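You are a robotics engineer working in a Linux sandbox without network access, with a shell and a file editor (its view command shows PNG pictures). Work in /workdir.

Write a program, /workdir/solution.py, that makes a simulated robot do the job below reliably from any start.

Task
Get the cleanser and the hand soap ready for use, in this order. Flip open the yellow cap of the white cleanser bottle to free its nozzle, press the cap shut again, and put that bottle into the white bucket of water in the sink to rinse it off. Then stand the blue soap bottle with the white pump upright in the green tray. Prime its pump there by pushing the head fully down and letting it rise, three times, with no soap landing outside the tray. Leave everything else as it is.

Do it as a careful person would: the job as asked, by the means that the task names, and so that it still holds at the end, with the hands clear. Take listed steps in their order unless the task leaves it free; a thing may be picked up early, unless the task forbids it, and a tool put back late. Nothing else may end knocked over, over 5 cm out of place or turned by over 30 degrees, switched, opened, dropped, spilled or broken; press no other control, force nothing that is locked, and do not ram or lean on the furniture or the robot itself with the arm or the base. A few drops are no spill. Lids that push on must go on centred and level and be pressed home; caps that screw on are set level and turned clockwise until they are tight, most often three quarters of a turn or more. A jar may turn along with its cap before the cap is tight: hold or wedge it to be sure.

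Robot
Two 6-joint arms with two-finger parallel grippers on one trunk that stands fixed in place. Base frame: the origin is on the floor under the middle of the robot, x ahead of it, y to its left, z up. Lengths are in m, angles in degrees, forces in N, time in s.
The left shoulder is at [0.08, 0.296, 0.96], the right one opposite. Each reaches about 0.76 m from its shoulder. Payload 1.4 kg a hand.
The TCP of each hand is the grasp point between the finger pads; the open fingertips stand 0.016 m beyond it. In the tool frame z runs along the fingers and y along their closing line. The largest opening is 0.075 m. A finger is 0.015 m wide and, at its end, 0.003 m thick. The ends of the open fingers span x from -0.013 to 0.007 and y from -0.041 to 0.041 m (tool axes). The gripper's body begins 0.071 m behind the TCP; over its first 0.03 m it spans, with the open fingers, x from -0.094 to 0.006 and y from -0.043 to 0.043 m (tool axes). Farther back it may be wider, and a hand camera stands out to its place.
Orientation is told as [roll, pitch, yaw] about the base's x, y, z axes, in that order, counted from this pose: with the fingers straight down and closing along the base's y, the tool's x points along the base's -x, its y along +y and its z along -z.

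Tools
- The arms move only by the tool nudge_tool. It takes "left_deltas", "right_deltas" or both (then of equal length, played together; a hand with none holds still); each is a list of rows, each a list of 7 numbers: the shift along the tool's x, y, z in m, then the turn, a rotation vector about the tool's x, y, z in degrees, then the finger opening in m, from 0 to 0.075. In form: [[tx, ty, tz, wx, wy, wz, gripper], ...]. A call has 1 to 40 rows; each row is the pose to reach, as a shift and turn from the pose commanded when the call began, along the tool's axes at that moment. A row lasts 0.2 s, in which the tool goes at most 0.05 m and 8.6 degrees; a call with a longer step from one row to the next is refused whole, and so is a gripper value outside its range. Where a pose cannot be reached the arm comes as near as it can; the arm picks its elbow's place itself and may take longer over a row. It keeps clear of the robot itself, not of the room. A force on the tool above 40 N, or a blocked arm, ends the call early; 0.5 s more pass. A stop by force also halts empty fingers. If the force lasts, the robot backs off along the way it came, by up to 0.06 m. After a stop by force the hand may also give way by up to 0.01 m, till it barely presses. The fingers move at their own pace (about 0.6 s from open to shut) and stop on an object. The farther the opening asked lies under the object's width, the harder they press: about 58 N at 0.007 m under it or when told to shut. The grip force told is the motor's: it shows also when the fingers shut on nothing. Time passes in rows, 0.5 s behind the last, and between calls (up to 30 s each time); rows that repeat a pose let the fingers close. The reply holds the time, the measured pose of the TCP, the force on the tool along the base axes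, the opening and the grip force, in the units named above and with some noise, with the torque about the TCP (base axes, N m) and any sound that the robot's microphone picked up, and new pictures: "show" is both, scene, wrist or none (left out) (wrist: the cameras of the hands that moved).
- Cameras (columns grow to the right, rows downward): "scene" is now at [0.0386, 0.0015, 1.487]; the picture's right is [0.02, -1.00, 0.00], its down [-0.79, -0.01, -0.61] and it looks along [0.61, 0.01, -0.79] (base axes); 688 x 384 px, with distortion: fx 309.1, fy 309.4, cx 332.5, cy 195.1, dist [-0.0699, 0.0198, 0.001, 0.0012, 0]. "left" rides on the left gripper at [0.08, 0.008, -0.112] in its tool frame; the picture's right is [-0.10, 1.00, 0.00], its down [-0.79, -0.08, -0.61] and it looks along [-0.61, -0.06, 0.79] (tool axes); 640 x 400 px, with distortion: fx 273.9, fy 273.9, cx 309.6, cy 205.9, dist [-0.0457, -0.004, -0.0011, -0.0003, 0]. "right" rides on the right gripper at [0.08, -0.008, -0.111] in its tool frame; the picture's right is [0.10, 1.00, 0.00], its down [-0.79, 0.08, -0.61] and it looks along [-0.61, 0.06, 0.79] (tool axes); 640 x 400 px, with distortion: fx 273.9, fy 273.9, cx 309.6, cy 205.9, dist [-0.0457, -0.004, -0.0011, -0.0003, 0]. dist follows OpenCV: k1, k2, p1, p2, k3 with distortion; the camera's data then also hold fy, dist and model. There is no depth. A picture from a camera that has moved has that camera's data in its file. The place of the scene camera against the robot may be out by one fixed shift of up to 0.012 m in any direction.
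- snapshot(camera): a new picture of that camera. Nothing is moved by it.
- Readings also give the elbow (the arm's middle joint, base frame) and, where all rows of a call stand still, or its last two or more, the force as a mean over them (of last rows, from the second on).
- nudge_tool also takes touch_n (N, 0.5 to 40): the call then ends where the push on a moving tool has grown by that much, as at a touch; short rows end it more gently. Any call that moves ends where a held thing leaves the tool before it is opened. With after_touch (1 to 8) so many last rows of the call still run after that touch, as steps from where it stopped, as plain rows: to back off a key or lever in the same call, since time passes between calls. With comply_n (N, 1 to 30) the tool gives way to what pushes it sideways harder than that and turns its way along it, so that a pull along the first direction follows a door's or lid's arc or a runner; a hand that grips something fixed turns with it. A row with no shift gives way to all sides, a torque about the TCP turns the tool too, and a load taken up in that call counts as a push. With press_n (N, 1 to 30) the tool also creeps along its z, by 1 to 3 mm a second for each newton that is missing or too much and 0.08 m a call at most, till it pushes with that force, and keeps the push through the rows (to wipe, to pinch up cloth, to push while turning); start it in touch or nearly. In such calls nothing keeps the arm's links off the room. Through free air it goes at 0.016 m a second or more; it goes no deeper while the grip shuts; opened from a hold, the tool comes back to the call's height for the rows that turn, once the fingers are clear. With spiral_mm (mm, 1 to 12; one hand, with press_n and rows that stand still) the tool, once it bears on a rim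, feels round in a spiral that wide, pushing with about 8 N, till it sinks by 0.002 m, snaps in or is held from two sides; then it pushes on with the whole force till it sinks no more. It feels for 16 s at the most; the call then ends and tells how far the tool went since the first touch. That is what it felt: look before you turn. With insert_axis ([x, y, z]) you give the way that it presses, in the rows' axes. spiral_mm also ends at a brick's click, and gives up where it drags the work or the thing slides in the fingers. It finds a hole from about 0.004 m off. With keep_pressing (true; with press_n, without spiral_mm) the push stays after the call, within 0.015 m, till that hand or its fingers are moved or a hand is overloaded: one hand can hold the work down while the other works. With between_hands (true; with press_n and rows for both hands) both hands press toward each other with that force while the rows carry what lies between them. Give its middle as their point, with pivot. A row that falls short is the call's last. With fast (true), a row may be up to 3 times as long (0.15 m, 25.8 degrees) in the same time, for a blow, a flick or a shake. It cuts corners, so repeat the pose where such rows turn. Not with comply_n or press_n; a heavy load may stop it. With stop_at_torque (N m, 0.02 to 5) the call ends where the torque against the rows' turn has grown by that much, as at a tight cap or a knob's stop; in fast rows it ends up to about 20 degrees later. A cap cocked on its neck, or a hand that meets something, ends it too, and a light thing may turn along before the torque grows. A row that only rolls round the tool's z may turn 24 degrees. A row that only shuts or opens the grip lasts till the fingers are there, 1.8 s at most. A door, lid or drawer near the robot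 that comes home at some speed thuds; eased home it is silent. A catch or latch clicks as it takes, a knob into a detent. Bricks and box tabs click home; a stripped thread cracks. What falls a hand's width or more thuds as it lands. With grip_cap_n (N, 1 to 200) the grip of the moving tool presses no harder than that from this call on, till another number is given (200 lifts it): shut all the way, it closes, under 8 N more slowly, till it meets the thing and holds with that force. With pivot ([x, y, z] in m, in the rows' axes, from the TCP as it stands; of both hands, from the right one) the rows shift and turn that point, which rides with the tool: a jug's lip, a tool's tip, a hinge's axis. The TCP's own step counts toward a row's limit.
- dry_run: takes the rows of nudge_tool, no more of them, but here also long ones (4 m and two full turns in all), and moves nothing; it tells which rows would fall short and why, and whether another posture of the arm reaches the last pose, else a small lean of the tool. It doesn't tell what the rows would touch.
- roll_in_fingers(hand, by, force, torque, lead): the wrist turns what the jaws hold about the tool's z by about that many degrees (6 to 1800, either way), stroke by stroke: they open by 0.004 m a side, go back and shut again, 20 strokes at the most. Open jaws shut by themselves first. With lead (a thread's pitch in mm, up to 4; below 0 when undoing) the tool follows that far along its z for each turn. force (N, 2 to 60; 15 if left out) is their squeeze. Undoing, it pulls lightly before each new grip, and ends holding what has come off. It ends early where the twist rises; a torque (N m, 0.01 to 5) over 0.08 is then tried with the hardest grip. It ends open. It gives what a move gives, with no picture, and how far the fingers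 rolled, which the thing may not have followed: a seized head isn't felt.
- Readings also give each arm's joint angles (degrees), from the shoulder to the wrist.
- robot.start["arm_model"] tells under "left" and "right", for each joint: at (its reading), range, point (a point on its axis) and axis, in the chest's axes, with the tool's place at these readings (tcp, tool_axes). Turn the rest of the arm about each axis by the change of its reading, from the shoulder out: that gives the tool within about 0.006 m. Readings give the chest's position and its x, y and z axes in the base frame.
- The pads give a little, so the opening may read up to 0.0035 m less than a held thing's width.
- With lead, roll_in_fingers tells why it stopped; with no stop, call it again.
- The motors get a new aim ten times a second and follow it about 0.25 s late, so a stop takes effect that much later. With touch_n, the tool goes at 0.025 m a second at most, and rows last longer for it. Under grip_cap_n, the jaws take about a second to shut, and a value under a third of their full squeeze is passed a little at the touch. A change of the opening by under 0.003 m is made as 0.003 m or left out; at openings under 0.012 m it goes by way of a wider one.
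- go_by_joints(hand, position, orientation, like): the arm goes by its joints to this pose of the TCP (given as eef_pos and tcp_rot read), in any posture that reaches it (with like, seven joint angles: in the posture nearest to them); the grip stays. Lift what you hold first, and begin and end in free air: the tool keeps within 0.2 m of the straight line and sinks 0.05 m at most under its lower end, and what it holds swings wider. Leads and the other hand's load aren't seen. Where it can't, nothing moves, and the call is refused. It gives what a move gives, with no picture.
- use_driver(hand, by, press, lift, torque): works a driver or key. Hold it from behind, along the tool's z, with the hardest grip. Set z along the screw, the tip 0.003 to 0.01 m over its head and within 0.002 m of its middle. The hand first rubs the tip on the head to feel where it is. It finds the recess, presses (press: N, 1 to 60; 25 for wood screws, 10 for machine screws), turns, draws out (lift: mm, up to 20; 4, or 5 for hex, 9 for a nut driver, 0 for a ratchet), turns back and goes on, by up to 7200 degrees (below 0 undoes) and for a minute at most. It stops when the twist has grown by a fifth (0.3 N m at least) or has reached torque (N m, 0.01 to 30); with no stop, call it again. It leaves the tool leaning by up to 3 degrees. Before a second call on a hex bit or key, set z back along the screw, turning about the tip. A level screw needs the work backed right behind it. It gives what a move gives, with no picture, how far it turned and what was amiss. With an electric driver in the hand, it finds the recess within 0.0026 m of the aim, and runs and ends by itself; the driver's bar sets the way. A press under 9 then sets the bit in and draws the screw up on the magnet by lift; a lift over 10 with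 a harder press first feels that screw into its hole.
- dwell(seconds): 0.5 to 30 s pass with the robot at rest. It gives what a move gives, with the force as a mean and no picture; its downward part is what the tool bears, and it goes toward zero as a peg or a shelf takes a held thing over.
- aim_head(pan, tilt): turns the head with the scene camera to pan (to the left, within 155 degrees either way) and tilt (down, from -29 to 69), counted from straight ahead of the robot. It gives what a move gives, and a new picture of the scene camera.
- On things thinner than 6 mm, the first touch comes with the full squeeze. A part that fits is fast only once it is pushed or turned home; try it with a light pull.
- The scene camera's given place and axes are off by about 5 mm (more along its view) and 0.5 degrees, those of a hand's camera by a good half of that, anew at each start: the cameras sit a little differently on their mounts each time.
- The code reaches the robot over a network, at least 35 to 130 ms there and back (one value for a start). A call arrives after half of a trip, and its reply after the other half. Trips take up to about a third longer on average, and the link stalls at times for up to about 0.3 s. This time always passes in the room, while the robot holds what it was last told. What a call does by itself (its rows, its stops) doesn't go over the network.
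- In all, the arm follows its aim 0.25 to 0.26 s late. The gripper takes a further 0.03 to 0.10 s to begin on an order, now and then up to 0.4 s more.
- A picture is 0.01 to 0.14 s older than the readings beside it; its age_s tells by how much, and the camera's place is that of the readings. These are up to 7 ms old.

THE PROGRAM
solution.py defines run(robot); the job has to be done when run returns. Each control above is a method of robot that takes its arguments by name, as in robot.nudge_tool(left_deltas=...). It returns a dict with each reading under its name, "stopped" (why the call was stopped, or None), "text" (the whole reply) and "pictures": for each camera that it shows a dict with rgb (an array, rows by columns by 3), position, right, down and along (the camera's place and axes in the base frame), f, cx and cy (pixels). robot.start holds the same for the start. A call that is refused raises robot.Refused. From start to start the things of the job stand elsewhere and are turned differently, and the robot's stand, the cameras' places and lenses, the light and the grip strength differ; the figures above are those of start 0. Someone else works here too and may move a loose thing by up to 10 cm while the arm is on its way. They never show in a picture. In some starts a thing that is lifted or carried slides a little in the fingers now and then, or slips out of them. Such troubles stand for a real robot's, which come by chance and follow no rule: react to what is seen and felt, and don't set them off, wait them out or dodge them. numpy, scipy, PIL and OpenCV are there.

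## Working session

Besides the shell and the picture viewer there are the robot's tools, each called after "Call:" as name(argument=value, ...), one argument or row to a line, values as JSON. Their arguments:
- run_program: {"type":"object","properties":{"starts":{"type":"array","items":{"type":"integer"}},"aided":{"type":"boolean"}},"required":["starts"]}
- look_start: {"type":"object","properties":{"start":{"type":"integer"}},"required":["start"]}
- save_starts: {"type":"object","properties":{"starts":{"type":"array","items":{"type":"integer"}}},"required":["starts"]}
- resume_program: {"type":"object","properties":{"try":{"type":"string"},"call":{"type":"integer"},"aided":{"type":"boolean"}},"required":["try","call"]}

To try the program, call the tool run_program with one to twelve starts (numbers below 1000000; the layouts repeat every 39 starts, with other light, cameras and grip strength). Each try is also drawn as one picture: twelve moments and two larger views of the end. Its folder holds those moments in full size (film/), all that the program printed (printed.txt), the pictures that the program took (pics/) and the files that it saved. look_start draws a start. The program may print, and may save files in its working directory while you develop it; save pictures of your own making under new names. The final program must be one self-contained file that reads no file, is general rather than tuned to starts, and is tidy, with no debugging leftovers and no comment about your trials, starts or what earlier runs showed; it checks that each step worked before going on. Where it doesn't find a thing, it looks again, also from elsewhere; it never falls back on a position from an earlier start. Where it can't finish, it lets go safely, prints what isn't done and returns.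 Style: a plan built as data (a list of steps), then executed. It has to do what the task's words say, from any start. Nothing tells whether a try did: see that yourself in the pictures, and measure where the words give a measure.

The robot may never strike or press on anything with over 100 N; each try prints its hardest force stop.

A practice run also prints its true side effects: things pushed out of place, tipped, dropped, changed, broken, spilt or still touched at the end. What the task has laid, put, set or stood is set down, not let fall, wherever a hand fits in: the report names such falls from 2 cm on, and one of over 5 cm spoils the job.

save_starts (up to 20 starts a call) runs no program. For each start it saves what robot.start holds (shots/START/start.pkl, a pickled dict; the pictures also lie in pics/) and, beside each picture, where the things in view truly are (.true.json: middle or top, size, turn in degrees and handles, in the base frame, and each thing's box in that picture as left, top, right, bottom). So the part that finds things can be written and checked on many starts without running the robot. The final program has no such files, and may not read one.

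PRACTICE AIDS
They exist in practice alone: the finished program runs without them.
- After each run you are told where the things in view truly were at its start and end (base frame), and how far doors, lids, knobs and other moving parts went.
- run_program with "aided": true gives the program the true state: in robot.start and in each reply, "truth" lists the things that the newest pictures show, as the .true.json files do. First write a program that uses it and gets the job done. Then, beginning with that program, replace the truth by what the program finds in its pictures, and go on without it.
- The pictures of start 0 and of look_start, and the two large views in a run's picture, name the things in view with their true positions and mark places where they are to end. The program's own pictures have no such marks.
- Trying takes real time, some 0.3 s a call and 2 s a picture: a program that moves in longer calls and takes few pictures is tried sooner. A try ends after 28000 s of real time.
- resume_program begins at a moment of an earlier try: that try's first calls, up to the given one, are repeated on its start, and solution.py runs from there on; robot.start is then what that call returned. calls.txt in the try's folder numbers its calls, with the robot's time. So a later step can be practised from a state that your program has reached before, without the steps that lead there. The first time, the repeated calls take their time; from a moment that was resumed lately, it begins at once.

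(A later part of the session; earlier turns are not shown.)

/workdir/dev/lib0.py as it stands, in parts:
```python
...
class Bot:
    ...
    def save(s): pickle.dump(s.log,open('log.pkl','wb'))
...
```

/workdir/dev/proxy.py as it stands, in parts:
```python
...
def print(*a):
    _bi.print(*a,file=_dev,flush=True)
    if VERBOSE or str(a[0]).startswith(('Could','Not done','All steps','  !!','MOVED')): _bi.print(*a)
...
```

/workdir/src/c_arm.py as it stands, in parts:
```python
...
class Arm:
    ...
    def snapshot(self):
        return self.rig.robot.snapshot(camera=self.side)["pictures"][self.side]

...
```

Call:
run_program(
  starts=[1000,1001,1002,1003,1004,1005,1006,1007,1008,1009,1010,1011],
)

```text
start 1000: the program ran to its end; ended at 236 s after 174 calls; force stops 0; side effects: none; picture: runs/044_start1000/film.png
truly, at the start (base frame, m): cream cleanser flip lid middle [0.6, -0.264, 1.038], turned to -0.0 degrees (shut 0.0, open 150.0); cream cleanser middle [0.6, -0.264, 0.931], turned 30.0 degrees; bucket middle [0.653, 0.029, 0.751], turned -84.0 degrees; hand soap bottle middle [0.75, -0.257, 0.894], turned -53.0 degrees; hand soap pump middle [0.747, -0.255, 0.976], slid to -0.0 (shut 0.0, open 0.009); peg tray middle [0.5, -0.415, 0.934], turned 0.0 degrees; bucket handle middle [0.667, -0.106, 0.886], turned to -0.0 degrees (shut 0.0, open 164.0); tall plastic cup middle [0.665, -0.182, 0.695], turned -90.0 degrees; measuring cup middle [0.727, 0.362, 0.957], turned -63.0 degrees
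truly, at the end (base frame, m): cream cleanser flip lid middle [0.677, 0.056, 0.836], turned to -0.0 degrees (shut 0.0, open 150.0); cream cleanser middle [0.677, 0.056, 0.729], turned 50.0 degrees; bucket middle [0.653, 0.029, 0.751], turned -84.0 degrees; hand soap bottle middle [0.499, -0.427, 0.984], turned -41.0 degrees; peg tray top [0.5, -0.415, 0.918], turned 0.0 degrees; hand soap pump middle [0.496, -0.426, 1.066], slid to -0.0 (shut 0.0, open 0.009); peg tray middle [0.5, -0.415, 0.934], turned 0.0 degrees; soil level dial middle [0.581, -0.604, 1.024], turned to 76.0 degrees (shut 0.0, open 114.0); wash temperature dial middle [0.581, -0.712, 1.024], turned to 76.0 degrees (shut 0.0, open 114.0); washer lid middle [0.267, -0.861, 0.911], turned to -0.0 degrees (shut 0.0, open 103.0)
truly, parts that move: cream cleanser flip lid turns from 0 (shut) to 150 (open) degrees: -0 at the start, -0 to 144.6 on the way, -0 at the end; hand soap pump slides from 0 (shut) to 9 (open) mm: -0 at the start, -0 to 9 on the way, -0 at the end; bucket handle turns from 0 (shut) to 164 (open) degrees: -0 at the start, -0 to -0 on the way, -0 at the end; soil level dial turns from 0 (shut) to 114 (open) degrees: 76 at the start, 76 to 76 on the way, 76 at the end; wash temperature dial turns from 0 (shut) to 114 (open) degrees: 76 at the start, 76 to 76 on the way, 76 at the end; washer lid turns from 0 (shut) to 103 (open) degrees: -0 at the start, -0 to -0 on the way, -0 at the end; swivel spout turns from -35 (shut) to 60 (open) degrees: 35.5 at the start, 35.5 to 35.5 on the way, 35.5 at the end; castile soap pump slides from 0 (shut) to 9 (open) mm: -0 at the start, -0 to -0 on the way, -0 at the end
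All steps are done.

start 1001: the program ran to its end; ended at 236 s after 166 calls; force stops 0; side effects: none; picture: runs/044_start1001/film.png
truly, at the start (base frame, m): cream cleanser flip lid middle [0.571, -0.2, 1.038], turned to -0.0 degrees (shut 0.0, open 150.0); cream cleanser middle [0.571, -0.2, 0.931], turned -173.0 degrees; bucket middle [0.653, 0.079, 0.751], turned -84.0 degrees; hand soap bottle middle [0.737, -0.213, 0.894], turned -179.0 degrees; hand soap pump middle [0.74, -0.212, 0.976], slid to -0.0 (shut 0.0, open 0.009); peg tray middle [0.505, -0.386, 0.934], turned 179.0 degrees; bucket handle middle [0.667, -0.056, 0.886], turned to -0.0 degrees (shut 0.0, open 164.0); tall plastic cup middle [0.665, -0.132, 0.695], turned -90.0 degrees; soil level dial middle [0.581, -0.554, 1.024], turned to 76.0 degrees (shut 0.0, open 114.0)
truly, at the end (base frame, m): cream cleanser flip lid middle [0.604, 0.032, 0.836], turned to -0.0 degrees (shut 0.0, open 150.0); cream cleanser middle [0.604, 0.032, 0.729], turned -179.0 degrees; bucket middle [0.653, 0.079, 0.751], turned -84.0 degrees; hand soap bottle middle [0.487, -0.381, 0.984], turned 157.0 degrees; peg tray top [0.505, -0.386, 0.918], turned 179.0 degrees; hand soap pump middle [0.49, -0.382, 1.066], slid to -0.0 (shut 0.0, open 0.009); peg tray middle [0.505, -0.386, 0.934], turned 179.0 degrees; soil level dial middle [0.581, -0.554, 1.024], turned to 76.0 degrees (shut 0.0, open 114.0); wash temperature dial middle [0.581, -0.662, 1.024], turned to 76.0 degrees (shut 0.0, open 114.0); washer lid middle [0.267, -0.811, 0.911], turned to -0.0 degrees (shut 0.0, open 103.0)
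truly, parts that move: cream cleanser flip lid turns from 0 (shut) to 150 (open) degrees: -0 at the start, -0 to 143.2 on the way, -0 at the end; hand soap pump slides from 0 (shut) to 9 (open) mm: -0 at the start, -0 to 9 on the way, -0 at the end; bucket handle turns from 0 (shut) to 164 (open) degrees: -0 at the start, -0 to -0 on the way, -0 at the end; soil level dial turns from 0 (shut) to 114 (open) degrees: 76 at the start, 76 to 76 on the way, 76 at the end; outlet test button slides from 0 (shut) to 2 (open) mm: -0 at the start, -0 to -0 on the way, -0 at the end; outlet reset button slides from 0 (shut) to 2 (open) mm: -0 at the start, -0 to -0 on the way, -0 at the end; wash temperature dial turns from 0 (shut) to 114 (open) degrees: 76 at the start, 76 to 76 on the way, 76 at the end; washer lid turns from 0 (shut) to 103 (open) degrees: -0 at the start, -0 to -0 on the way, -0 at the end
All steps are done.

start 1002: the program ran to its end; ended at 245 s after 177 calls; force stops 0; side effects: none; picture: runs/044_start1002/film.png
truly, at the start (base frame, m): cream cleanser flip lid middle [0.587, -0.264, 1.038], turned to -0.0 degrees (shut 0.0, open 150.0); cream cleanser middle [0.587, -0.264, 0.931], turned 17.0 degrees; bucket middle [0.653, 0.029, 0.751], turned -84.0 degrees; hand soap bottle middle [0.699, -0.261, 0.894], turned -127.0 degrees; hand soap pump middle [0.7, -0.258, 0.976], slid to -0.0 (shut 0.0, open 0.009); peg tray middle [0.562, -0.429, 0.934], turned -177.0 degrees; bucket handle middle [0.667, -0.106, 0.886], turned to -0.0 degrees (shut 0.0, open 164.0); tall plastic cup middle [0.665, -0.182, 0.695], turned -90.0 degrees; measuring cup middle [0.727, 0.362, 0.957], turned -63.0 degrees
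truly, at the end (base frame, m): cream cleanser flip lid middle [0.667, 0.059, 0.836], turned to -0.0 degrees (shut 0.0, open 150.0); cream cleanser middle [0.667, 0.059, 0.729], turned 65.0 degrees; bucket middle [0.653, 0.029, 0.751], turned -84.0 degrees; hand soap bottle middle [0.524, -0.429, 0.984], turned 167.0 degrees; hand soap pump middle [0.527, -0.429, 1.066], slid to -0.0 (shut 0.0, open 0.009); peg tray middle [0.562, -0.429, 0.934], turned -177.0 degrees; soil level dial middle [0.581, -0.604, 1.024], turned to 76.0 degrees (shut 0.0, open 114.0); wash temperature dial middle [0.581, -0.712, 1.024], turned to 76.0 degrees (shut 0.0, open 114.0); washer lid middle [0.267, -0.861, 0.911], turned to -0.0 degrees (shut 0.0, open 103.0)
truly, parts that move: cream cleanser flip lid turns from 0 (shut) to 150 (open) degrees: -0 at the start, -0 to 142.9 on the way, -0 at the end; hand soap pump slides from 0 (shut) to 9 (open) mm: -0 at the start, -0 to 9 on the way, -0 at the end; bucket handle turns from 0 (shut) to 164 (open) degrees: -0 at the start, -0 to -0 on the way, -0 at the end; soil level dial turns from 0 (shut) to 114 (open) degrees: 76 at the start, 76 to 76 on the way, 76 at the end; wash temperature dial turns from 0 (shut) to 114 (open) degrees: 76 at the start, 76 to 76 on the way, 76 at the end; washer lid turns from 0 (shut) to 103 (open) degrees: -0 at the start, -0 to -0 on the way, -0 at the end; swivel spout turns from -35 (shut) to 60 (open) degrees: 35.5 at the start, 35.5 to 35.5 on the way, 35.5 at the end; castile soap pump slides from 0 (shut) to 9 (open) mm: -0 at the start, -0 to -0 on the way, -0 at the end
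All steps are done.

start 1003: the program ran to its end; ended at 231 s after 166 calls; force stops 0; side effects: none; picture: runs/044_start1003/film.png
truly, at the start (base frame, m): cream cleanser flip lid middle [0.603, -0.208, 1.038], turned to -0.0 degrees (shut 0.0, open 150.0); cream cleanser middle [0.603, -0.208, 0.931], turned -158.0 degrees; bucket middle [0.653, 0.079, 0.751], turned -84.0 degrees; hand soap bottle middle [0.711, -0.213, 0.894], turned -16.0 degrees; hand soap pump middle [0.708, -0.213, 0.976], slid to -0.0 (shut 0.0, open 0.009); peg tray middle [0.5, -0.365, 0.934], turned 0.0 degrees; bucket handle middle [0.667, -0.056, 0.886], turned to -0.0 degrees (shut 0.0, open 164.0); tall plastic cup middle [0.665, -0.132, 0.695], turned -90.0 degrees; soil level dial middle [0.581, -0.554, 1.024], turned to 76.0 degrees (shut 0.0, open 114.0)
truly, at the end (base frame, m): cream cleanser flip lid middle [0.624, 0.106, 0.836], turned to -0.0 degrees (shut 0.0, open 150.0); cream cleanser middle [0.624, 0.105, 0.729], turned -177.0 degrees; bucket middle [0.653, 0.079, 0.751], turned -84.0 degrees; hand soap bottle middle [0.515, -0.371, 0.984], turned -29.0 degrees; peg tray top [0.5, -0.365, 0.918], turned 0.0 degrees; hand soap pump middle [0.512, -0.371, 1.066], slid to -0.0 (shut 0.0, open 0.009); peg tray middle [0.5, -0.365, 0.934], turned 0.0 degrees; soil level dial middle [0.581, -0.554, 1.024], turned to 76.0 degrees (shut 0.0, open 114.0); wash temperature dial middle [0.581, -0.662, 1.024], turned to 76.0 degrees (shut 0.0, open 114.0); washer lid middle [0.267, -0.811, 0.911], turned to -0.0 degrees (shut 0.0, open 103.0); washer cycle dial middle [0.577, -0.815, 1.015], turned to 0.0 degrees (shut 0.0, open 225.0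)
truly, parts that move: cream cleanser flip lid turns from 0 (shut) to 150 (open) degrees: -0 at the start, -0 to 145.7 on the way, -0 at the end; hand soap pump slides from 0 (shut) to 9 (open) mm: -0 at the start, -0 to 9 on the way, -0 at the end; bucket handle turns from 0 (shut) to 164 (open) degrees: -0 at the start, -0 to -0 on the way, -0 at the end; soil level dial turns from 0 (shut) to 114 (open) degrees: 76 at the start, 76 to 76 on the way, 76 at the end; swivel spout turns from -35 (shut) to 60 (open) degrees: 35.5 at the start, 35.5 to 35.5 on the way, 35.5 at the end; wash temperature dial turns from 0 (shut) to 114 (open) degrees: 76 at the start, 76 to 76 on the way, 76 at the end; washer lid turns from 0 (shut) to 103 (open) degrees: -0 at the start, -0 to -0 on the way, -0 at the end; castile soap pump slides from 0 (shut) to 9 (open) mm: -0 at the start, -0 to -0 on the way, -0 at the end
All steps are done.

start 1004: the program ran to its end; ended at 268 s after 196 calls; force stops 0; side effects: none; picture: runs/044_start1004/film.png
truly, at the start (base frame, m): cream cleanser flip lid middle [0.54, -0.263, 1.038], turned to -0.0 degrees (shut 0.0, open 150.0); cream cleanser middle [0.54, -0.263, 0.931], turned 173.0 degrees; bucket middle [0.653, 0.029, 0.751], turned -84.0 degrees; hand soap bottle middle [0.657, -0.272, 0.894], turned -87.0 degrees; hand soap pump middle [0.656, -0.269, 0.976], slid to -0.0 (shut 0.0, open 0.009); peg tray middle [0.588, -0.417, 0.934], turned 4.0 degrees; bucket handle middle [0.667, -0.106, 0.886], turned to -0.0 degrees (shut 0.0, open 164.0); tall plastic cup middle [0.665, -0.182, 0.695], turned -90.0 degrees
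truly, at the end (base frame, m): cream cleanser flip lid middle [0.7, 0.045, 0.836], turned to -0.0 degrees (shut 0.0, open 150.0); cream cleanser middle [0.701, 0.045, 0.729], turned -137.0 degrees; bucket middle [0.653, 0.029, 0.751], turned -84.0 degrees; hand soap bottle middle [0.57, -0.416, 0.984], turned -38.0 degrees; peg tray top [0.588, -0.417, 0.918], turned 4.0 degrees; hand soap pump middle [0.567, -0.415, 1.066], slid to -0.0 (shut 0.0, open 0.009); soil level dial middle [0.581, -0.604, 1.024], turned to 76.0 degrees (shut 0.0, open 114.0); peg tray middle [0.588, -0.417, 0.934], turned 4.0 degrees; wash temperature dial middle [0.581, -0.712, 1.024], turned to 76.0 degrees (shut 0.0, open 114.0); washer lid middle [0.267, -0.861, 0.911], turned to -0.0 degrees (shut 0.0, open 103.0)
truly, parts that move: cream cleanser flip lid turns from 0 (shut) to 150 (open) degrees: -0 at the start, -0 to 147.2 on the way, -0 at the end; hand soap pump slides from 0 (shut) to 9 (open) mm: -0 at the start, -0 to 9 on the way, -0 at the end; bucket handle turns from 0 (shut) to 164 (open) degrees: -0 at the start, -0 to -0 on the way, -0 at the end; soil level dial turns from 0 (shut) to 114 (open) degrees: 76 at the start, 76 to 76 on the way, 76 at the end; wash temperature dial turns from 0 (shut) to 114 (open) degrees: 76 at the start, 76 to 76 on the way, 76 at the end; washer lid turns from 0 (shut) to 103 (open) degrees: -0 at the start, -0 to -0 on the way, -0 at the end; swivel spout turns from -35 (shut) to 60 (open) degrees: 35.5 at the start, 35.5 to 35.5 on the way, 35.5 at the end; castile soap pump slides from 0 (shut) to 9 (open) mm: -0 at the start, -0 to -0 on the way, -0 at the end
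Could not stand the soap in the tray: stopped in row 7 (right hand): the held thing left the tool; the commanded pose is now the measured one
All steps are done.

start 1005: the program ran to its end; ended at 236 s after 176 calls; force stops 0; side effects: none; picture: runs/044_start1005/film.png
truly, at the start (base frame, m): cream cleanser flip lid middle [0.58, -0.215, 1.038], turned to -0.0 degrees (shut 0.0, open 150.0); cream cleanser middle [0.58, -0.215, 0.931], turned -166.0 degrees; bucket middle [0.64, 0.112, 0.751], turned 93.0 degrees; hand soap bottle middle [0.695, -0.225, 0.894], turned 107.0 degrees; hand soap pump middle [0.697, -0.227, 0.976], slid to -0.0 (shut 0.0, open 0.009); peg tray middle [0.5, -0.365, 0.934], turned 0.0 degrees; bucket handle middle [0.634, 0.248, 0.886], turned to -0.0 degrees (shut 0.0, open 164.0); tall plastic cup middle [0.665, -0.132, 0.695], turned -90.0 degrees; soil level dial middle [0.581, -0.554, 1.024], turned to 76.0 degrees (shut 0.0, open 114.0)
truly, at the end (base frame, m): cream cleanser flip lid middle [0.61, 0.029, 0.836], turned to -0.0 degrees (shut 0.0, open 150.0); cream cleanser middle [0.61, 0.028, 0.729], turned -161.0 degrees; bucket middle [0.64, 0.112, 0.751], turned 93.0 degrees; hand soap bottle middle [0.475, -0.362, 0.984], turned 138.0 degrees; hand soap pump middle [0.478, -0.363, 1.066], slid to -0.0 (shut 0.0, open 0.009); peg tray middle [0.5, -0.365, 0.934], turned 0.0 degrees; soil level dial middle [0.581, -0.554, 1.024], turned to 76.0 degrees (shut 0.0, open 114.0); wash temperature dial middle [0.581, -0.662, 1.024], turned to 76.0 degrees (shut 0.0, open 114.0); washer lid middle [0.267, -0.811, 0.911], turned to -0.0 degrees (shut 0.0, open 103.0)
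truly, parts that move: cream cleanser flip lid turns from 0 (shut) to 150 (open) degrees: -0 at the start, -0 to 146.6 on the way, -0 at the end; hand soap pump slides from 0 (shut) to 9 (open) mm: -0 at the start, -0 to 9 on the way, -0 at the end; bucket handle turns from 0 (shut) to 164 (open) degrees: -0 at the start, -0 to -0 on the way, -0 at the end; soil level dial turns from 0 (shut) to 114 (open) degrees: 76 at the start, 76 to 76 on the way, 76 at the end; outlet test button slides from 0 (shut) to 2 (open) mm: -0 at the start, -0 to -0 on the way, -0 at the end; swivel spout turns from -35 (shut) to 60 (open) degrees: 35.5 at the start, 35.5 to 35.5 on the way, 35.5 at the end; wash temperature dial turns from 0 (shut) to 114 (open) degrees: 76 at the start, 76 to 76 on the way, 76 at the end; washer lid turns from 0 (shut) to 103 (open) degrees: -0 at the start, -0 to -0 on the way, -0 at the end
All steps are done.

start 1006: the program ran to its end; ended at 271 s after 196 calls; force stops 0; side effects: none; picture: runs/044_start1006/film.png
truly, at the start (base frame, m): cream cleanser flip lid middle [0.637, -0.213, 1.038], turned to -0.0 degrees (shut 0.0, open 150.0); cream cleanser middle [0.637, -0.213, 0.931], turned -28.0 degrees; bucket middle [0.653, 0.079, 0.751], turned -84.0 degrees; hand soap bottle middle [0.776, -0.218, 0.894], turned -86.0 degrees; hand soap pump middle [0.774, -0.215, 0.976], slid to -0.0 (shut 0.0, open 0.009); peg tray middle [0.501, -0.365, 0.934], turned 0.0 degrees; bucket handle middle [0.667, -0.056, 0.886], turned to -0.0 degrees (shut 0.0, open 164.0); tall plastic cup middle [0.665, -0.132, 0.695], turned -90.0 degrees; soil level dial middle [0.581, -0.554, 1.024], turned to 76.0 degrees (shut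 0.0, open 114.0)
truly, at the end (base frame, m): cream cleanser flip lid middle [0.672, 0.117, 0.836], turned to -0.0 degrees (shut 0.0, open 150.0); cream cleanser middle [0.672, 0.117, 0.729], turned 57.0 degrees; bucket middle [0.653, 0.079, 0.751], turned -84.0 degrees; hand soap bottle middle [0.497, -0.37, 0.984], turned -47.0 degrees; peg tray top [0.501, -0.365, 0.918], turned 0.0 degrees; hand soap pump middle [0.494, -0.368, 1.066], slid to -0.0 (shut 0.0, open 0.009); peg tray middle [0.501, -0.365, 0.934], turned 0.0 degrees; soil level dial middle [0.581, -0.554, 1.024], turned to 76.0 degrees (shut 0.0, open 114.0); wash temperature dial middle [0.581, -0.662, 1.024], turned to 76.0 degrees (shut 0.0, open 114.0); washer lid middle [0.267, -0.811, 0.911], turned to -0.0 degrees (shut 0.0, open 103.0); washer cycle dial middle [0.577, -0.815, 1.015], turned to 0.0 degrees (shut 0.0, open 225.0)
truly, parts that move: cream cleanser flip lid turns from 0 (shut) to 150 (open) degrees: -0 at the start, -0 to 145.6 on the way, -0 at the end; hand soap pump slides from 0 (shut) to 9 (open) mm: -0 at the start, -0 to 9 on the way, -0 at the end; bucket handle turns from 0 (shut) to 164 (open) degrees: -0 at the start, -0 to -0 on the way, -0 at the end; soil level dial turns from 0 (shut) to 114 (open) degrees: 76 at the start, 76 to 76 on the way, 76 at the end; swivel spout turns from -35 (shut) to 60 (open) degrees: 35.5 at the start, 35.5 to 35.5 on the way, 35.5 at the end; wash temperature dial turns from 0 (shut) to 114 (open) degrees: 76 at the start, 76 to 76 on the way, 76 at the end; washer lid turns from 0 (shut) to 103 (open) degrees: -0 at the start, -0 to -0 on the way, -0 at the end; castile soap pump slides from 0 (shut) to 9 (open) mm: -0 at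 the start, -0 to -0 on the way, -0 at the end
All steps are done.

start 1007: the program ran to its end; ended at 229 s after 176 calls; force stops 0; side effects: none; picture: runs/044_start1007/film.png
truly, at the start (base frame, m): cream cleanser flip lid middle [0.53, -0.204, 1.038], turned to -0.0 degrees (shut 0.0, open 150.0); cream cleanser middle [0.53, -0.204, 0.931], turned 167.0 degrees; bucket middle [0.653, 0.079, 0.751], turned -84.0 degrees; hand soap bottle middle [0.74, -0.208, 0.894], turned -179.0 degrees; hand soap pump middle [0.743, -0.207, 0.976], slid to -0.0 (shut 0.0, open 0.009); peg tray middle [0.508, -0.352, 0.934], turned 171.0 degrees; bucket handle middle [0.667, -0.056, 0.886], turned to -0.0 degrees (shut 0.0, open 164.0); tall plastic cup middle [0.665, -0.132, 0.695], turned -90.0 degrees; soil level dial middle [0.581, -0.554, 1.024], turned to 76.0 degrees (shut 0.0, open 114.0)
truly, at the end (base frame, m): cream cleanser flip lid middle [0.672, 0.098, 0.836], turned to -0.0 degrees (shut 0.0, open 150.0); cream cleanser middle [0.672, 0.098, 0.729], turned -132.0 degrees; bucket middle [0.653, 0.079, 0.751], turned -84.0 degrees; hand soap bottle middle [0.487, -0.359, 0.984], turned 156.0 degrees; peg tray top [0.508, -0.352, 0.918], turned 171.0 degrees; hand soap pump middle [0.491, -0.359, 1.066], slid to -0.0 (shut 0.0, open 0.009); peg tray middle [0.508, -0.352, 0.934], turned 171.0 degrees; soil level dial middle [0.581, -0.554, 1.024], turned to 76.0 degrees (shut 0.0, open 114.0); wash temperature dial middle [0.581, -0.662, 1.024], turned to 76.0 degrees (shut 0.0, open 114.0); washer lid middle [0.267, -0.811, 0.911], turned to -0.0 degrees (shut 0.0, open 103.0)
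truly, parts that move: cream cleanser flip lid turns from 0 (shut) to 150 (open) degrees: -0 at the start, -0 to 145.2 on the way, -0 at the end; hand soap pump slides from 0 (shut) to 9 (open) mm: -0 at the start, -0 to 9 on the way, -0 at the end; bucket handle turns from 0 (shut) to 164 (open) degrees: -0 at the start, -0 to -0 on the way, -0 at the end; soil level dial turns from 0 (shut) to 114 (open) degrees: 76 at the start, 76 to 76 on the way, 76 at the end; swivel spout turns from -35 (shut) to 60 (open) degrees: 35.5 at the start, 35.5 to 35.5 on the way, 35.5 at the end; wash temperature dial turns from 0 (shut) to 114 (open) degrees: 76 at the start, 76 to 76 on the way, 76 at the end; washer lid turns from 0 (shut) to 103 (open) degrees: -0 at the start, -0 to -0 on the way, -0 at the end; castile soap pump slides from 0 (shut) to 9 (open) mm: -0 at the start, -0 to -0 on the way, -0 at the end
All steps are done.

start 1008: the program ran to its end; ended at 236 s after 175 calls; force stops 0; side effects: none; picture: runs/044_start1008/film.png
truly, at the start (base frame, m): cream cleanser flip lid middle [0.62, -0.207, 1.038], turned to -0.0 degrees (shut 0.0, open 150.0); cream cleanser middle [0.62, -0.207, 0.931], turned 22.0 degrees; bucket middle [0.653, 0.079, 0.751], turned -84.0 degrees; hand soap bottle middle [0.727, -0.198, 0.894], turned 96.0 degrees; hand soap pump middle [0.728, -0.201, 0.976], slid to -0.0 (shut 0.0, open 0.009); peg tray middle [0.5, -0.365, 0.934], turned 0.0 degrees; bucket handle middle [0.667, -0.056, 0.886], turned to -0.0 degrees (shut 0.0, open 164.0); tall plastic cup middle [0.665, -0.132, 0.695], turned -90.0 degrees; soil level dial middle [0.581, -0.554, 1.024], turned to 76.0 degrees (shut 0.0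, open 114.0)
truly, at the end (base frame, m): cream cleanser flip lid middle [0.618, -0.018, 0.836], turned to -0.0 degrees (shut 0.0, open 150.0); cream cleanser middle [0.618, -0.018, 0.729], turned 42.0 degrees; bucket middle [0.654, 0.079, 0.751], turned -84.0 degrees; hand soap bottle middle [0.472, -0.36, 0.984], turned 134.0 degrees; hand soap pump middle [0.475, -0.362, 1.066], slid to -0.0 (shut 0.0, open 0.009); peg tray middle [0.5, -0.365, 0.934], turned 0.0 degrees; soil level dial middle [0.581, -0.554, 1.024], turned to 76.0 degrees (shut 0.0, open 114.0); wash temperature dial middle [0.581, -0.662, 1.024], turned to 76.0 degrees (shut 0.0, open 114.0); washer lid middle [0.267, -0.811, 0.911], turned to -0.0 degrees (shut 0.0, open 103.0)
truly, parts that move: cream cleanser flip lid turns from 0 (shut) to 150 (open) degrees: -0 at the start, -0 to 142.1 on the way, -0 at the end; hand soap pump slides from 0 (shut) to 9 (open) mm: -0 at the start, -0 to 9 on the way, -0 at the end; bucket handle turns from 0 (shut) to 164 (open) degrees: -0 at the start, -0 to -0 on the way, -0 at the end; soil level dial turns from 0 (shut) to 114 (open) degrees: 76 at the start, 76 to 76 on the way, 76 at the end; outlet test button slides from 0 (shut) to 2 (open) mm: -0 at the start, -0 to -0 on the way, -0 at the end; outlet reset button slides from 0 (shut) to 2 (open) mm: -0 at the start, -0 to -0 on the way, -0 at the end; swivel spout turns from -35 (shut) to 60 (open) degrees: 35.5 at the start, 35.5 to 35.5 on the way, 35.5 at the end; wash temperature dial turns from 0 (shut) to 114 (open) degrees: 76 at the start, 76 to 76 on the way, 76 at the end
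All steps are done.

start 1009: the program ran to its end; ended at 227 s after 163 calls; force stops 0; side effects: none; picture: runs/044_start1009/film.png
truly, at the start (base frame, m): cream cleanser flip lid middle [0.547, -0.258, 1.038], turned to -0.0 degrees (shut 0.0, open 150.0); cream cleanser middle [0.547, -0.258, 0.931], turned 149.0 degrees; bucket middle [0.581, 0.023, 0.751], turned -171.0 degrees; hand soap bottle middle [0.687, -0.27, 0.894], turned 68.0 degrees; peg tray top [0.481, -0.409, 0.918], turned 170.0 degrees; hand soap pump middle [0.687, -0.273, 0.976], slid to -0.0 (shut 0.0, open 0.009); peg tray middle [0.481, -0.409, 0.934], turned 170.0 degrees; soil level dial middle [0.531, -0.604, 1.024], turned to 76.0 degrees (shut 0.0, open 114.0); bucket handle middle [0.446, 0.003, 0.886], turned to -0.0 degrees (shut 0.0, open 164.0); wash temperature dial middle [0.531, -0.712, 1.024], turned to 76.0 degrees (shut 0.0, open 114.0); measuring cup middle [0.677, 0.362, 0.957], turned -63.0 degrees; washer lid middle [0.217, -0.861, 0.911], turned to -0.0 degrees (shut 0.0, open 103.0)
truly, at the end (base frame, m): cream cleanser flip lid middle [0.617, 0.004, 0.836], turned to -0.0 degrees (shut 0.0, open 150.0); cream cleanser middle [0.617, 0.003, 0.729], turned -176.0 degrees; bucket middle [0.581, 0.023, 0.751], turned -171.0 degrees; hand soap bottle middle [0.463, -0.406, 0.984], turned 138.0 degrees; peg tray top [0.481, -0.409, 0.918], turned 170.0 degrees; hand soap pump middle [0.466, -0.408, 1.066], slid to -0.0 (shut 0.0, open 0.009); peg tray middle [0.481, -0.409, 0.934], turned 170.0 degrees; soil level dial middle [0.531, -0.604, 1.024], turned to 76.0 degrees (shut 0.0, open 114.0); wash temperature dial middle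 [0.531, -0.712, 1.024], turned to 76.0 degrees (shut 0.0, open 114.0); outlet test button middle [0.613, 0.443, 1.168], slid to -0.0 (shut 0.0, open 0.002); night light middle [0.614, 0.43, 1.216], turned 0.0 degrees; washer lid middle [0.217, -0.861, 0.911], turned to -0.0 degrees (shut 0.0, open 103.0)
truly, parts that move: cream cleanser flip lid turns from 0 (shut) to 150 (open) degrees: -0 at the start, -0 to 147.1 on the way, -0 at the end; hand soap pump slides from 0 (shut) to 9 (open) mm: -0 at the start, -0 to 9 on the way, -0 at the end; soil level dial turns from 0 (shut) to 114 (open) degrees: 76 at the start, 76 to 76 on the way, 76 at the end; bucket handle turns from 0 (shut) to 164 (open) degrees: -0 at the start, -0 to -0 on the way, -0 at the end; wash temperature dial turns from 0 (shut) to 114 (open) degrees: 76 at the start, 76 to 76 on the way, 76 at the end; washer lid turns from 0 (shut) to 103 (open) degrees: -0 at the start, -0 to -0 on the way, -0 at the end; washer cycle dial turns from 0 (shut) to 225 (open) degrees: 0 at the start, 0 to 0 on the way, 0 at the end; outlet test button slides from 0 (shut) to 2 (open) mm: -0 at the start, -0 to -0 on the way, -0 at the end
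All steps are done.

start 1010: the program ran to its end; ended at 296 s after 224 calls; force stops 0; side effects: none; picture: runs/044_start1010/film.png
truly, at the start (base frame, m): cream cleanser flip lid middle [0.609, -0.208, 1.038], turned to -0.0 degrees (shut 0.0, open 150.0); cream cleanser middle [0.609, -0.208, 0.931], turned 43.0 degrees; bucket middle [0.653, 0.079, 0.751], turned -84.0 degrees; hand soap bottle middle [0.778, -0.206, 0.894], turned -15.0 degrees; hand soap pump middle [0.775, -0.206, 0.976], slid to -0.0 (shut 0.0, open 0.009); peg tray middle [0.502, -0.365, 0.934], turned -1.0 degrees; bucket handle middle [0.667, -0.056, 0.886], turned to -0.0 degrees (shut 0.0, open 164.0); tall plastic cup middle [0.665, -0.132, 0.695], turned -90.0 degrees; soil level dial middle [0.581, -0.554, 1.024], turned to 76.0 degrees (shut 0.0, open 114.0)
truly, at the end (base frame, m): cream cleanser flip lid middle [0.604, 0.097, 0.836], turned to -0.0 degrees (shut 0.0, open 150.0); cream cleanser middle [0.604, 0.097, 0.729], turned 12.0 degrees; bucket middle [0.653, 0.079, 0.751], turned -84.0 degrees; hand soap bottle middle [0.505, -0.366, 0.984], turned -24.0 degrees; peg tray top [0.502, -0.365, 0.918], turned -1.0 degrees; hand soap pump middle [0.501, -0.365, 1.066], slid to -0.0 (shut 0.0, open 0.009); peg tray middle [0.502, -0.365, 0.934], turned -1.0 degrees; soil level dial middle [0.581, -0.554, 1.024], turned to 76.0 degrees (shut 0.0, open 114.0); wash temperature dial middle [0.581, -0.662, 1.024], turned to 76.0 degrees (shut 0.0, open 114.0); washer lid middle [0.267, -0.811, 0.911], turned to -0.0 degrees (shut 0.0, open 103.0); washer cycle dial middle [0.577, -0.815, 1.015], turned to 0.0 degrees (shut 0.0, open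 225.0)
truly, parts that move: cream cleanser flip lid turns from 0 (shut) to 150 (open) degrees: -0 at the start, -0 to 147.2 on the way, -0 at the end; hand soap pump slides from 0 (shut) to 9 (open) mm: -0 at the start, -0 to 9 on the way, -0 at the end; bucket handle turns from 0 (shut) to 164 (open) degrees: -0 at the start, -0 to -0 on the way, -0 at the end; soil level dial turns from 0 (shut) to 114 (open) degrees: 76 at the start, 76 to 76 on the way, 76 at the end; outlet test button slides from 0 (shut) to 2 (open) mm: -0 at the start, -0 to -0 on the way, -0 at the end; outlet reset button slides from 0 (shut) to 2 (open) mm: -0 at the start, -0 to -0 on the way, -0 at the end; swivel spout turns from -35 (shut) to 60 (open) degrees: 35.5 at the start, 35.5 to 35.5 on the way, 35.5 at the end; wash temperature dial turns from 0 (shut) to 114 (open) degrees: 76 at the start, 76 to 76 on the way, 76 at the end
Could not stand the soap in the tray: stopped in row 7 (right hand): the held thing left the tool; the commanded pose is now the measured one
Could not stand the soap in the tray: stopped in row 7 (right hand): the held thing left the tool; the commanded pose is now the measured one
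All steps are done.

start 1011: the program ran to its end; ended at 260 s after 190 calls; force stops 0; side effects: none; picture: runs/044_start1011/film.png
truly, at the start (base frame, m): cream cleanser flip lid middle [0.607, -0.207, 1.038], turned to -0.0 degrees (shut 0.0, open 150.0); cream cleanser middle [0.607, -0.207, 0.931], turned 64.0 degrees; bucket middle [0.653, 0.079, 0.751], turned -84.0 degrees; hand soap bottle middle [0.752, -0.208, 0.894], turned -2.0 degrees; peg tray top [0.484, -0.363, 0.918], turned -13.0 degrees; hand soap pump middle [0.749, -0.209, 0.976], slid to -0.0 (shut 0.0, open 0.009); peg tray middle [0.484, -0.363, 0.934], turned -13.0 degrees; soil level dial middle [0.581, -0.554, 1.024], turned to 76.0 degrees (shut 0.0, open 114.0); washer lid middle [0.267, -0.811, 0.911], turned to -0.0 degrees (shut 0.0, open 103.0); wash temperature dial middle [0.581, -0.662, 1.024], turned to 76.0 degrees (shut 0.0, open 114.0); measuring cup middle [0.727, 0.412, 0.957], turned -63.0 degrees
truly, at the end (base frame, m): cream cleanser flip lid middle [0.607, 0.025, 0.836], turned to -0.0 degrees (shut 0.0, open 150.0); cream cleanser middle [0.607, 0.025, 0.729], turned 14.0 degrees; bucket middle [0.653, 0.079, 0.751], turned -84.0 degrees; hand soap bottle middle [0.49, -0.363, 0.984], turned -24.0 degrees; peg tray top [0.484, -0.363, 0.918], turned -13.0 degrees; hand soap pump middle [0.487, -0.363, 1.066], slid to -0.0 (shut 0.0, open 0.009); peg tray middle [0.484, -0.363, 0.934], turned -13.0 degrees; soil level dial middle [0.581, -0.554, 1.024], turned to 76.0 degrees (shut 0.0, open 114.0); wash temperature dial middle [0.581, -0.662, 1.024], turned to 76.0 degrees (shut 0.0, open 114.0); washer lid middle [0.267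, -0.811, 0.911], turned to -0.0 degrees (shut 0.0, open 103.0)
truly, parts that move: cream cleanser flip lid turns from 0 (shut) to 150 (open) degrees: -0 at the start, -0 to 143 on the way, -0 at the end; hand soap pump slides from 0 (shut) to 9 (open) mm: -0 at the start, -0 to 9 on the way, -0 at the end; soil level dial turns from 0 (shut) to 114 (open) degrees: 76 at the start, 76 to 76 on the way, 76 at the end; washer lid turns from 0 (shut) to 103 (open) degrees: -0 at the start, -0 to -0 on the way, -0 at the end; wash temperature dial turns from 0 (shut) to 114 (open) degrees: 76 at the start, 76 to 76 on the way, 76 at the end; washer cycle dial turns from 0 (shut) to 225 (open) degrees: 0 at the start, 0 to 0 on the way, 0 at the end; bucket handle turns from 0 (shut) to 164 (open) degrees: -0 at the start, -0 to -0 on the way, -0 at the end; swivel spout turns from -35 (shut) to 60 (open) degrees: 35.5 at the start, 35.5 to 35.5 on the way, 35.5 at the end
All steps are done.
```

```bash
cd /workdir && sed -n '112,180p' runs/044_start1010/calls.txt | tr '\n' ';' | sed 's/ s nudge_tool/n/g; s/ s snapshot/s/g'; echo; for r in 023_start52 028_start9 032_start31 039_start127; do echo $r; grep -B3 "^  !!.*left the tool" runs/$r/dev.txt | tr -s ' ' | cut -c1-140; done; echo; grep -h -A1 "^collar" runs/03[0-9]_*/dev.txt runs/041*/dev.txt | grep sighted | sed 's/.*err \[ *//; s/ .*//' | sort -n | tr '\n' ' '
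```

```text
112 158.4n;113 159.2n;114 160.0n;115 161.1n;116 161.9 s go_by_joints;117 166.6n;118 167.4 s go_by_joints;119 168.4 s aim_head;120 169.7 s aim_head;121 175.4n;122 175.5s;123 175.5s;124 179.0n;125 179.0s;126 179.1s;127 181.3n;128 181.4s;129 181.5s;130 183.8n;131 183.8s;132 183.9s;133 185.2n;134 186.7n;135 187.7n;136 188.7n;137 189.6n;138 190.6n;139 191.8n;140 193.7n;141 194.4n;142 195.2n;143 196.4n;144 197.1 s go_by_joints;145 201.8n;146 202.6 s go_by_joints;147 203.6 s aim_head;148 204.9 s aim_head;149 209.4n;150 209.5s;151 209.6s;152 213.0n;153 213.1s;154 213.2s;155 215.4n;156 215.5s;157 215.6s;158 218.0n;159 218.1s;160 218.1s;161 219.4n;162 221.0n;163 222.0n;164 223.0n;165 224.3n;166 226.7n;167 229.3n;168 230.4 s aim_head;169 230.7s;170 230.7s;171 236.7n;172 237.8n;173 239.0n;174 240.8n;175 243.8n;176 243.8s;177 243.9s;178 247.4n;179 247.4s;180 247.5s;
023_start52
 T 61 lid -0.0 [0.637, -0.205, 0.931] -158.0 0 seen -3.8 [-0.3 0.4 -1.1] err [0.5 0.5 1.2] 0.0745 [0.19]
bucket check 0.018 3.5
bucket plan [30.066 0.014] [ 0.635 0.123 36.496 0.764] clear 0.027
 !! 65 stopped in row 6 (right hand): the held thing left the tool; the commanded pose is now the measured one
028_start9
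collar grip -29 24 cost 0.07 clear 0.014 nozzle 149
 S 159 sighted err [0.2 1.1 0.5] nozzle -4 [0.754, -0.254, 0.894] 0 [0.44, 1.0]
 settled 165 [1.9 0.2 2.7]
 !! 167 stopped in row 7 (right hand): the held thing left the tool; the commanded pose is now the measured one
032_start31
collar grip 0 17 cost 0.10 clear 0.010 nozzle 84
 S 133 sighted err [-1.2 5.1 -0.3] nozzle -29 [0.776, -0.218, 0.894] 0 [0.24, 0.36]
 settled 136 [-0. 0.1 0.9]
 !! 138 stopped in row 7 (right hand): the held thing left the tool; the commanded pose is now the measured one
039_start127
collar grip 2 8 cost 0.14 clear 0.015 nozzle 6
 S 127 sighted err [ 7.6 -0. 1.4] nozzle -3 [0.756, -0.249, 0.894] 0 [0.43, 0.62]
 settled 130 [ 0.1 -1.4 -0. ]
 !! 132 stopped in row 6 (right hand): the held thing left the tool; the commanded pose is now the measured one

-2.8 -2.8 -2.5 -2.2 -2.1 -1.9 -1.9 -1.6 -1.5 -1.5 -1.3 -1.2 -1.1 -1.1 -1.1 -1.1 -1. -0.9 -0.8 -0.8 -0.7 -0.7 -0.6 -0.5 -0.5 -0.4 -0.4 -0.1 0.1 0.1 0.2 0.4 0.6 0.9 1. 1.1 1.1 1.7 2.1 2.3 2.7 2.7 3.1 3.1 3.1 3.5 3.9 7.1 7.2 7.6 7.8 
```

```bash
cd /workdir && cat > solution.py <<'EOF'
import numpy as np
from scipy.spatial.transform import Rotation
def run(robot):
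    def show(r):
        t=robot.snapshot(camera='right')['truth']
        print(r['time_s'],r['stopped'],r['right_eef_pos'],r['right_grip_width'],r['right_grasp_force'],[(x.get('centre'),x.get('tilt')) for x in t if 'hand soap bottle' in x['name']])
    s=robot.start; show(s); robot.snapshot(camera='scene')
    R=Rotation.from_euler('xyz',s['right_tcp_rot'],degrees=True).as_matrix()@np.diag([-1,1,-1])
    d=R.T@[-.012,0,.03]
    for k in range(5): show(robot.nudge_tool(right_deltas=[[*map(float,d*f),0,0,0,0] for f in (.25,.5,.75,1)]))
EOF
```

```text
(no output)
```

Call:
resume_program(
  try="044_start1010",
  call=139,
  aided=true,
)

```text
start 1010: the program ran to its end; ended at 199 s after 12 calls; force stops 0; side effects: hand soap pump is still touched; picture: runs/045_start1010/film.png
truly, at the start (base frame, m): cream cleanser flip lid middle [0.609, -0.208, 1.038], turned to -0.0 degrees (shut 0.0, open 150.0); cream cleanser middle [0.609, -0.208, 0.931], turned 43.0 degrees; bucket middle [0.653, 0.079, 0.751], turned -84.0 degrees; hand soap bottle middle [0.778, -0.206, 0.894], turned -15.0 degrees; hand soap pump middle [0.775, -0.206, 0.976], slid to -0.0 (shut 0.0, open 0.009); peg tray middle [0.502, -0.365, 0.934], turned -1.0 degrees; bucket handle middle [0.667, -0.056, 0.886], turned to -0.0 degrees (shut 0.0, open 164.0); tall plastic cup middle [0.665, -0.132, 0.695], turned -90.0 degrees; soil level dial middle [0.581, -0.554, 1.024], turned to 76.0 degrees (shut 0.0, open 114.0)
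truly, at the end (base frame, m): cream cleanser flip lid middle [0.604, 0.097, 0.836], turned to -0.0 degrees (shut 0.0, open 150.0); cream cleanser middle [0.604, 0.097, 0.729], turned 12.0 degrees; bucket middle [0.653, 0.079, 0.751], turned -84.0 degrees; hand soap bottle middle [0.68, -0.208, 0.97], turned -6.0 degrees; peg tray top [0.502, -0.365, 0.918], turned -1.0 degrees; hand soap pump middle [0.681, -0.206, 1.051], slid to -0.0 (shut 0.0, open 0.009); castile soap pump middle [0.846, -0.183, 0.98], slid to -0.0 (shut 0.0, open 0.009); bucket handle middle [0.667, -0.056, 0.886], turned to -0.0 degrees (shut 0.0, open 164.0); castile soap bottle middle [0.851, -0.184, 0.897], turned -90.0 degrees; peg tray middle [0.502, -0.365, 0.934], turned -1.0 degrees; swivel spout middle [0.814, 0.088, 1.019], turned to 35.5 degrees (shut -35.0, open 60.0); cold tap handle middle [0.877, 0.075, 0.969], turned to 0.0 degrees (shut 0.0, open 80.0); soil level dial middle [0.581, -0.554, 1.024], turned to 76.0 degrees (shut 0.0, open 114.0); tall plastic cup middle [0.665, -0.132, 0.695], turned -90.0 degrees; hot tap handle middle [0.876, 0.188, 0.969], turned to 0.0 degrees (shut 0.0, open 80.0)
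truly, parts that move: cream cleanser flip lid turns from 0 (shut) to 150 (open) degrees: -0 at the start, -0 to 147.2 on the way, -0 at the end; hand soap pump slides from 0 (shut) to 9 (open) mm: -0 at the start, -0 to -0 on the way, -0 at the end; bucket handle turns from 0 (shut) to 164 (open) degrees: -0 at the start, -0 to -0 on the way, -0 at the end; soil level dial turns from 0 (shut) to 114 (open) degrees: 76 at the start, 76 to 76 on the way, 76 at the end; outlet test button slides from 0 (shut) to 2 (open) mm: -0 at the start, -0 to -0 on the way, -0 at the end; outlet reset button slides from 0 (shut) to 2 (open) mm: -0 at the start, -0 to -0 on the way, -0 at the end; swivel spout turns from -35 (shut) to 60 (open) degrees: 35.5 at the start, 35.5 to 35.5 on the way, 35.5 at the end; wash temperature dial turns from 0 (shut) to 114 (open) degrees: 76 at the start, 76 to 76 on the way, 76 at the end
191.8 None [0.7423, -0.202, 0.9709] 0.0258 50.4 [([0.753, -0.204, 0.894], 1)]
193.3 None [0.7289, -0.2031, 0.9733] 0.0258 49.5 [([0.736, -0.207, 0.895], 3)]
194.8 None [0.7171, -0.2042, 1.004] 0.02 50.8 [([0.719, -0.209, 0.895], 1)]
196.2 None [0.7041, -0.2043, 1.0208] 0.02 50.3 [([0.702, -0.209, 0.911], 3)]
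197.8 None [0.6931, -0.204, 1.0489] 0.02 50.4 [([0.691, -0.209, 0.94], 3)]
199.3 None [0.6818, -0.2029, 1.0789] 0.02 50.0 [([0.68, -0.208, 0.97], 3)]
```

```bash
cd /workdir && cp final_v2.py.txt solution.py; ls runs/045_start1010/pics/*.png; python3 - <<'EOF'
from PIL import Image
import glob
f=sorted(glob.glob('/workdir/runs/045_start1010/pics/*right.png'))[-6:]
W=Image.new('RGB',(1280,480))
for i,n in enumerate((f[0],f[2])): W.paste(Image.open(n).rotate(180).crop((200,130,460,325)).resize((640,480),Image.BICUBIC),(i*640,0))
W.save('/workdir/pics/a.png')
EOF
```

```text
runs/045_start1010/pics/166_right.png
runs/045_start1010/pics/167_scene.png
runs/045_start1010/pics/169_right.png
runs/045_start1010/pics/171_right.png
runs/045_start1010/pics/173_right.png
runs/045_start1010/pics/175_right.png
runs/045_start1010/pics/177_right.png
```

View /workdir/pics/a.png

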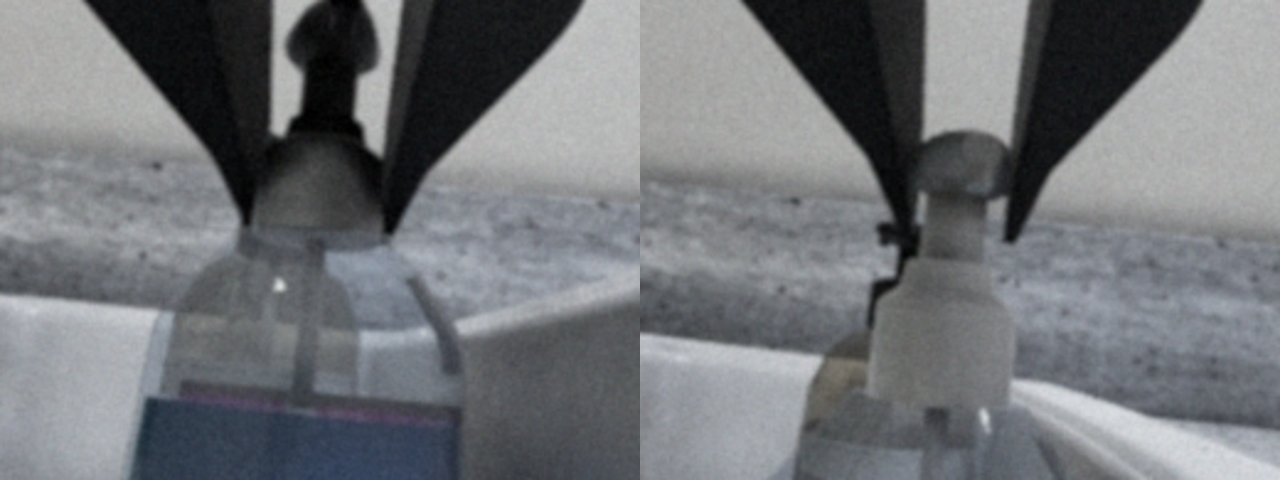

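```bash
cd /workdir && cmp solution.py final_v2.py.txt && cmp solution.py runs/044_start1000/solution.py && echo same
```

```text
same
```

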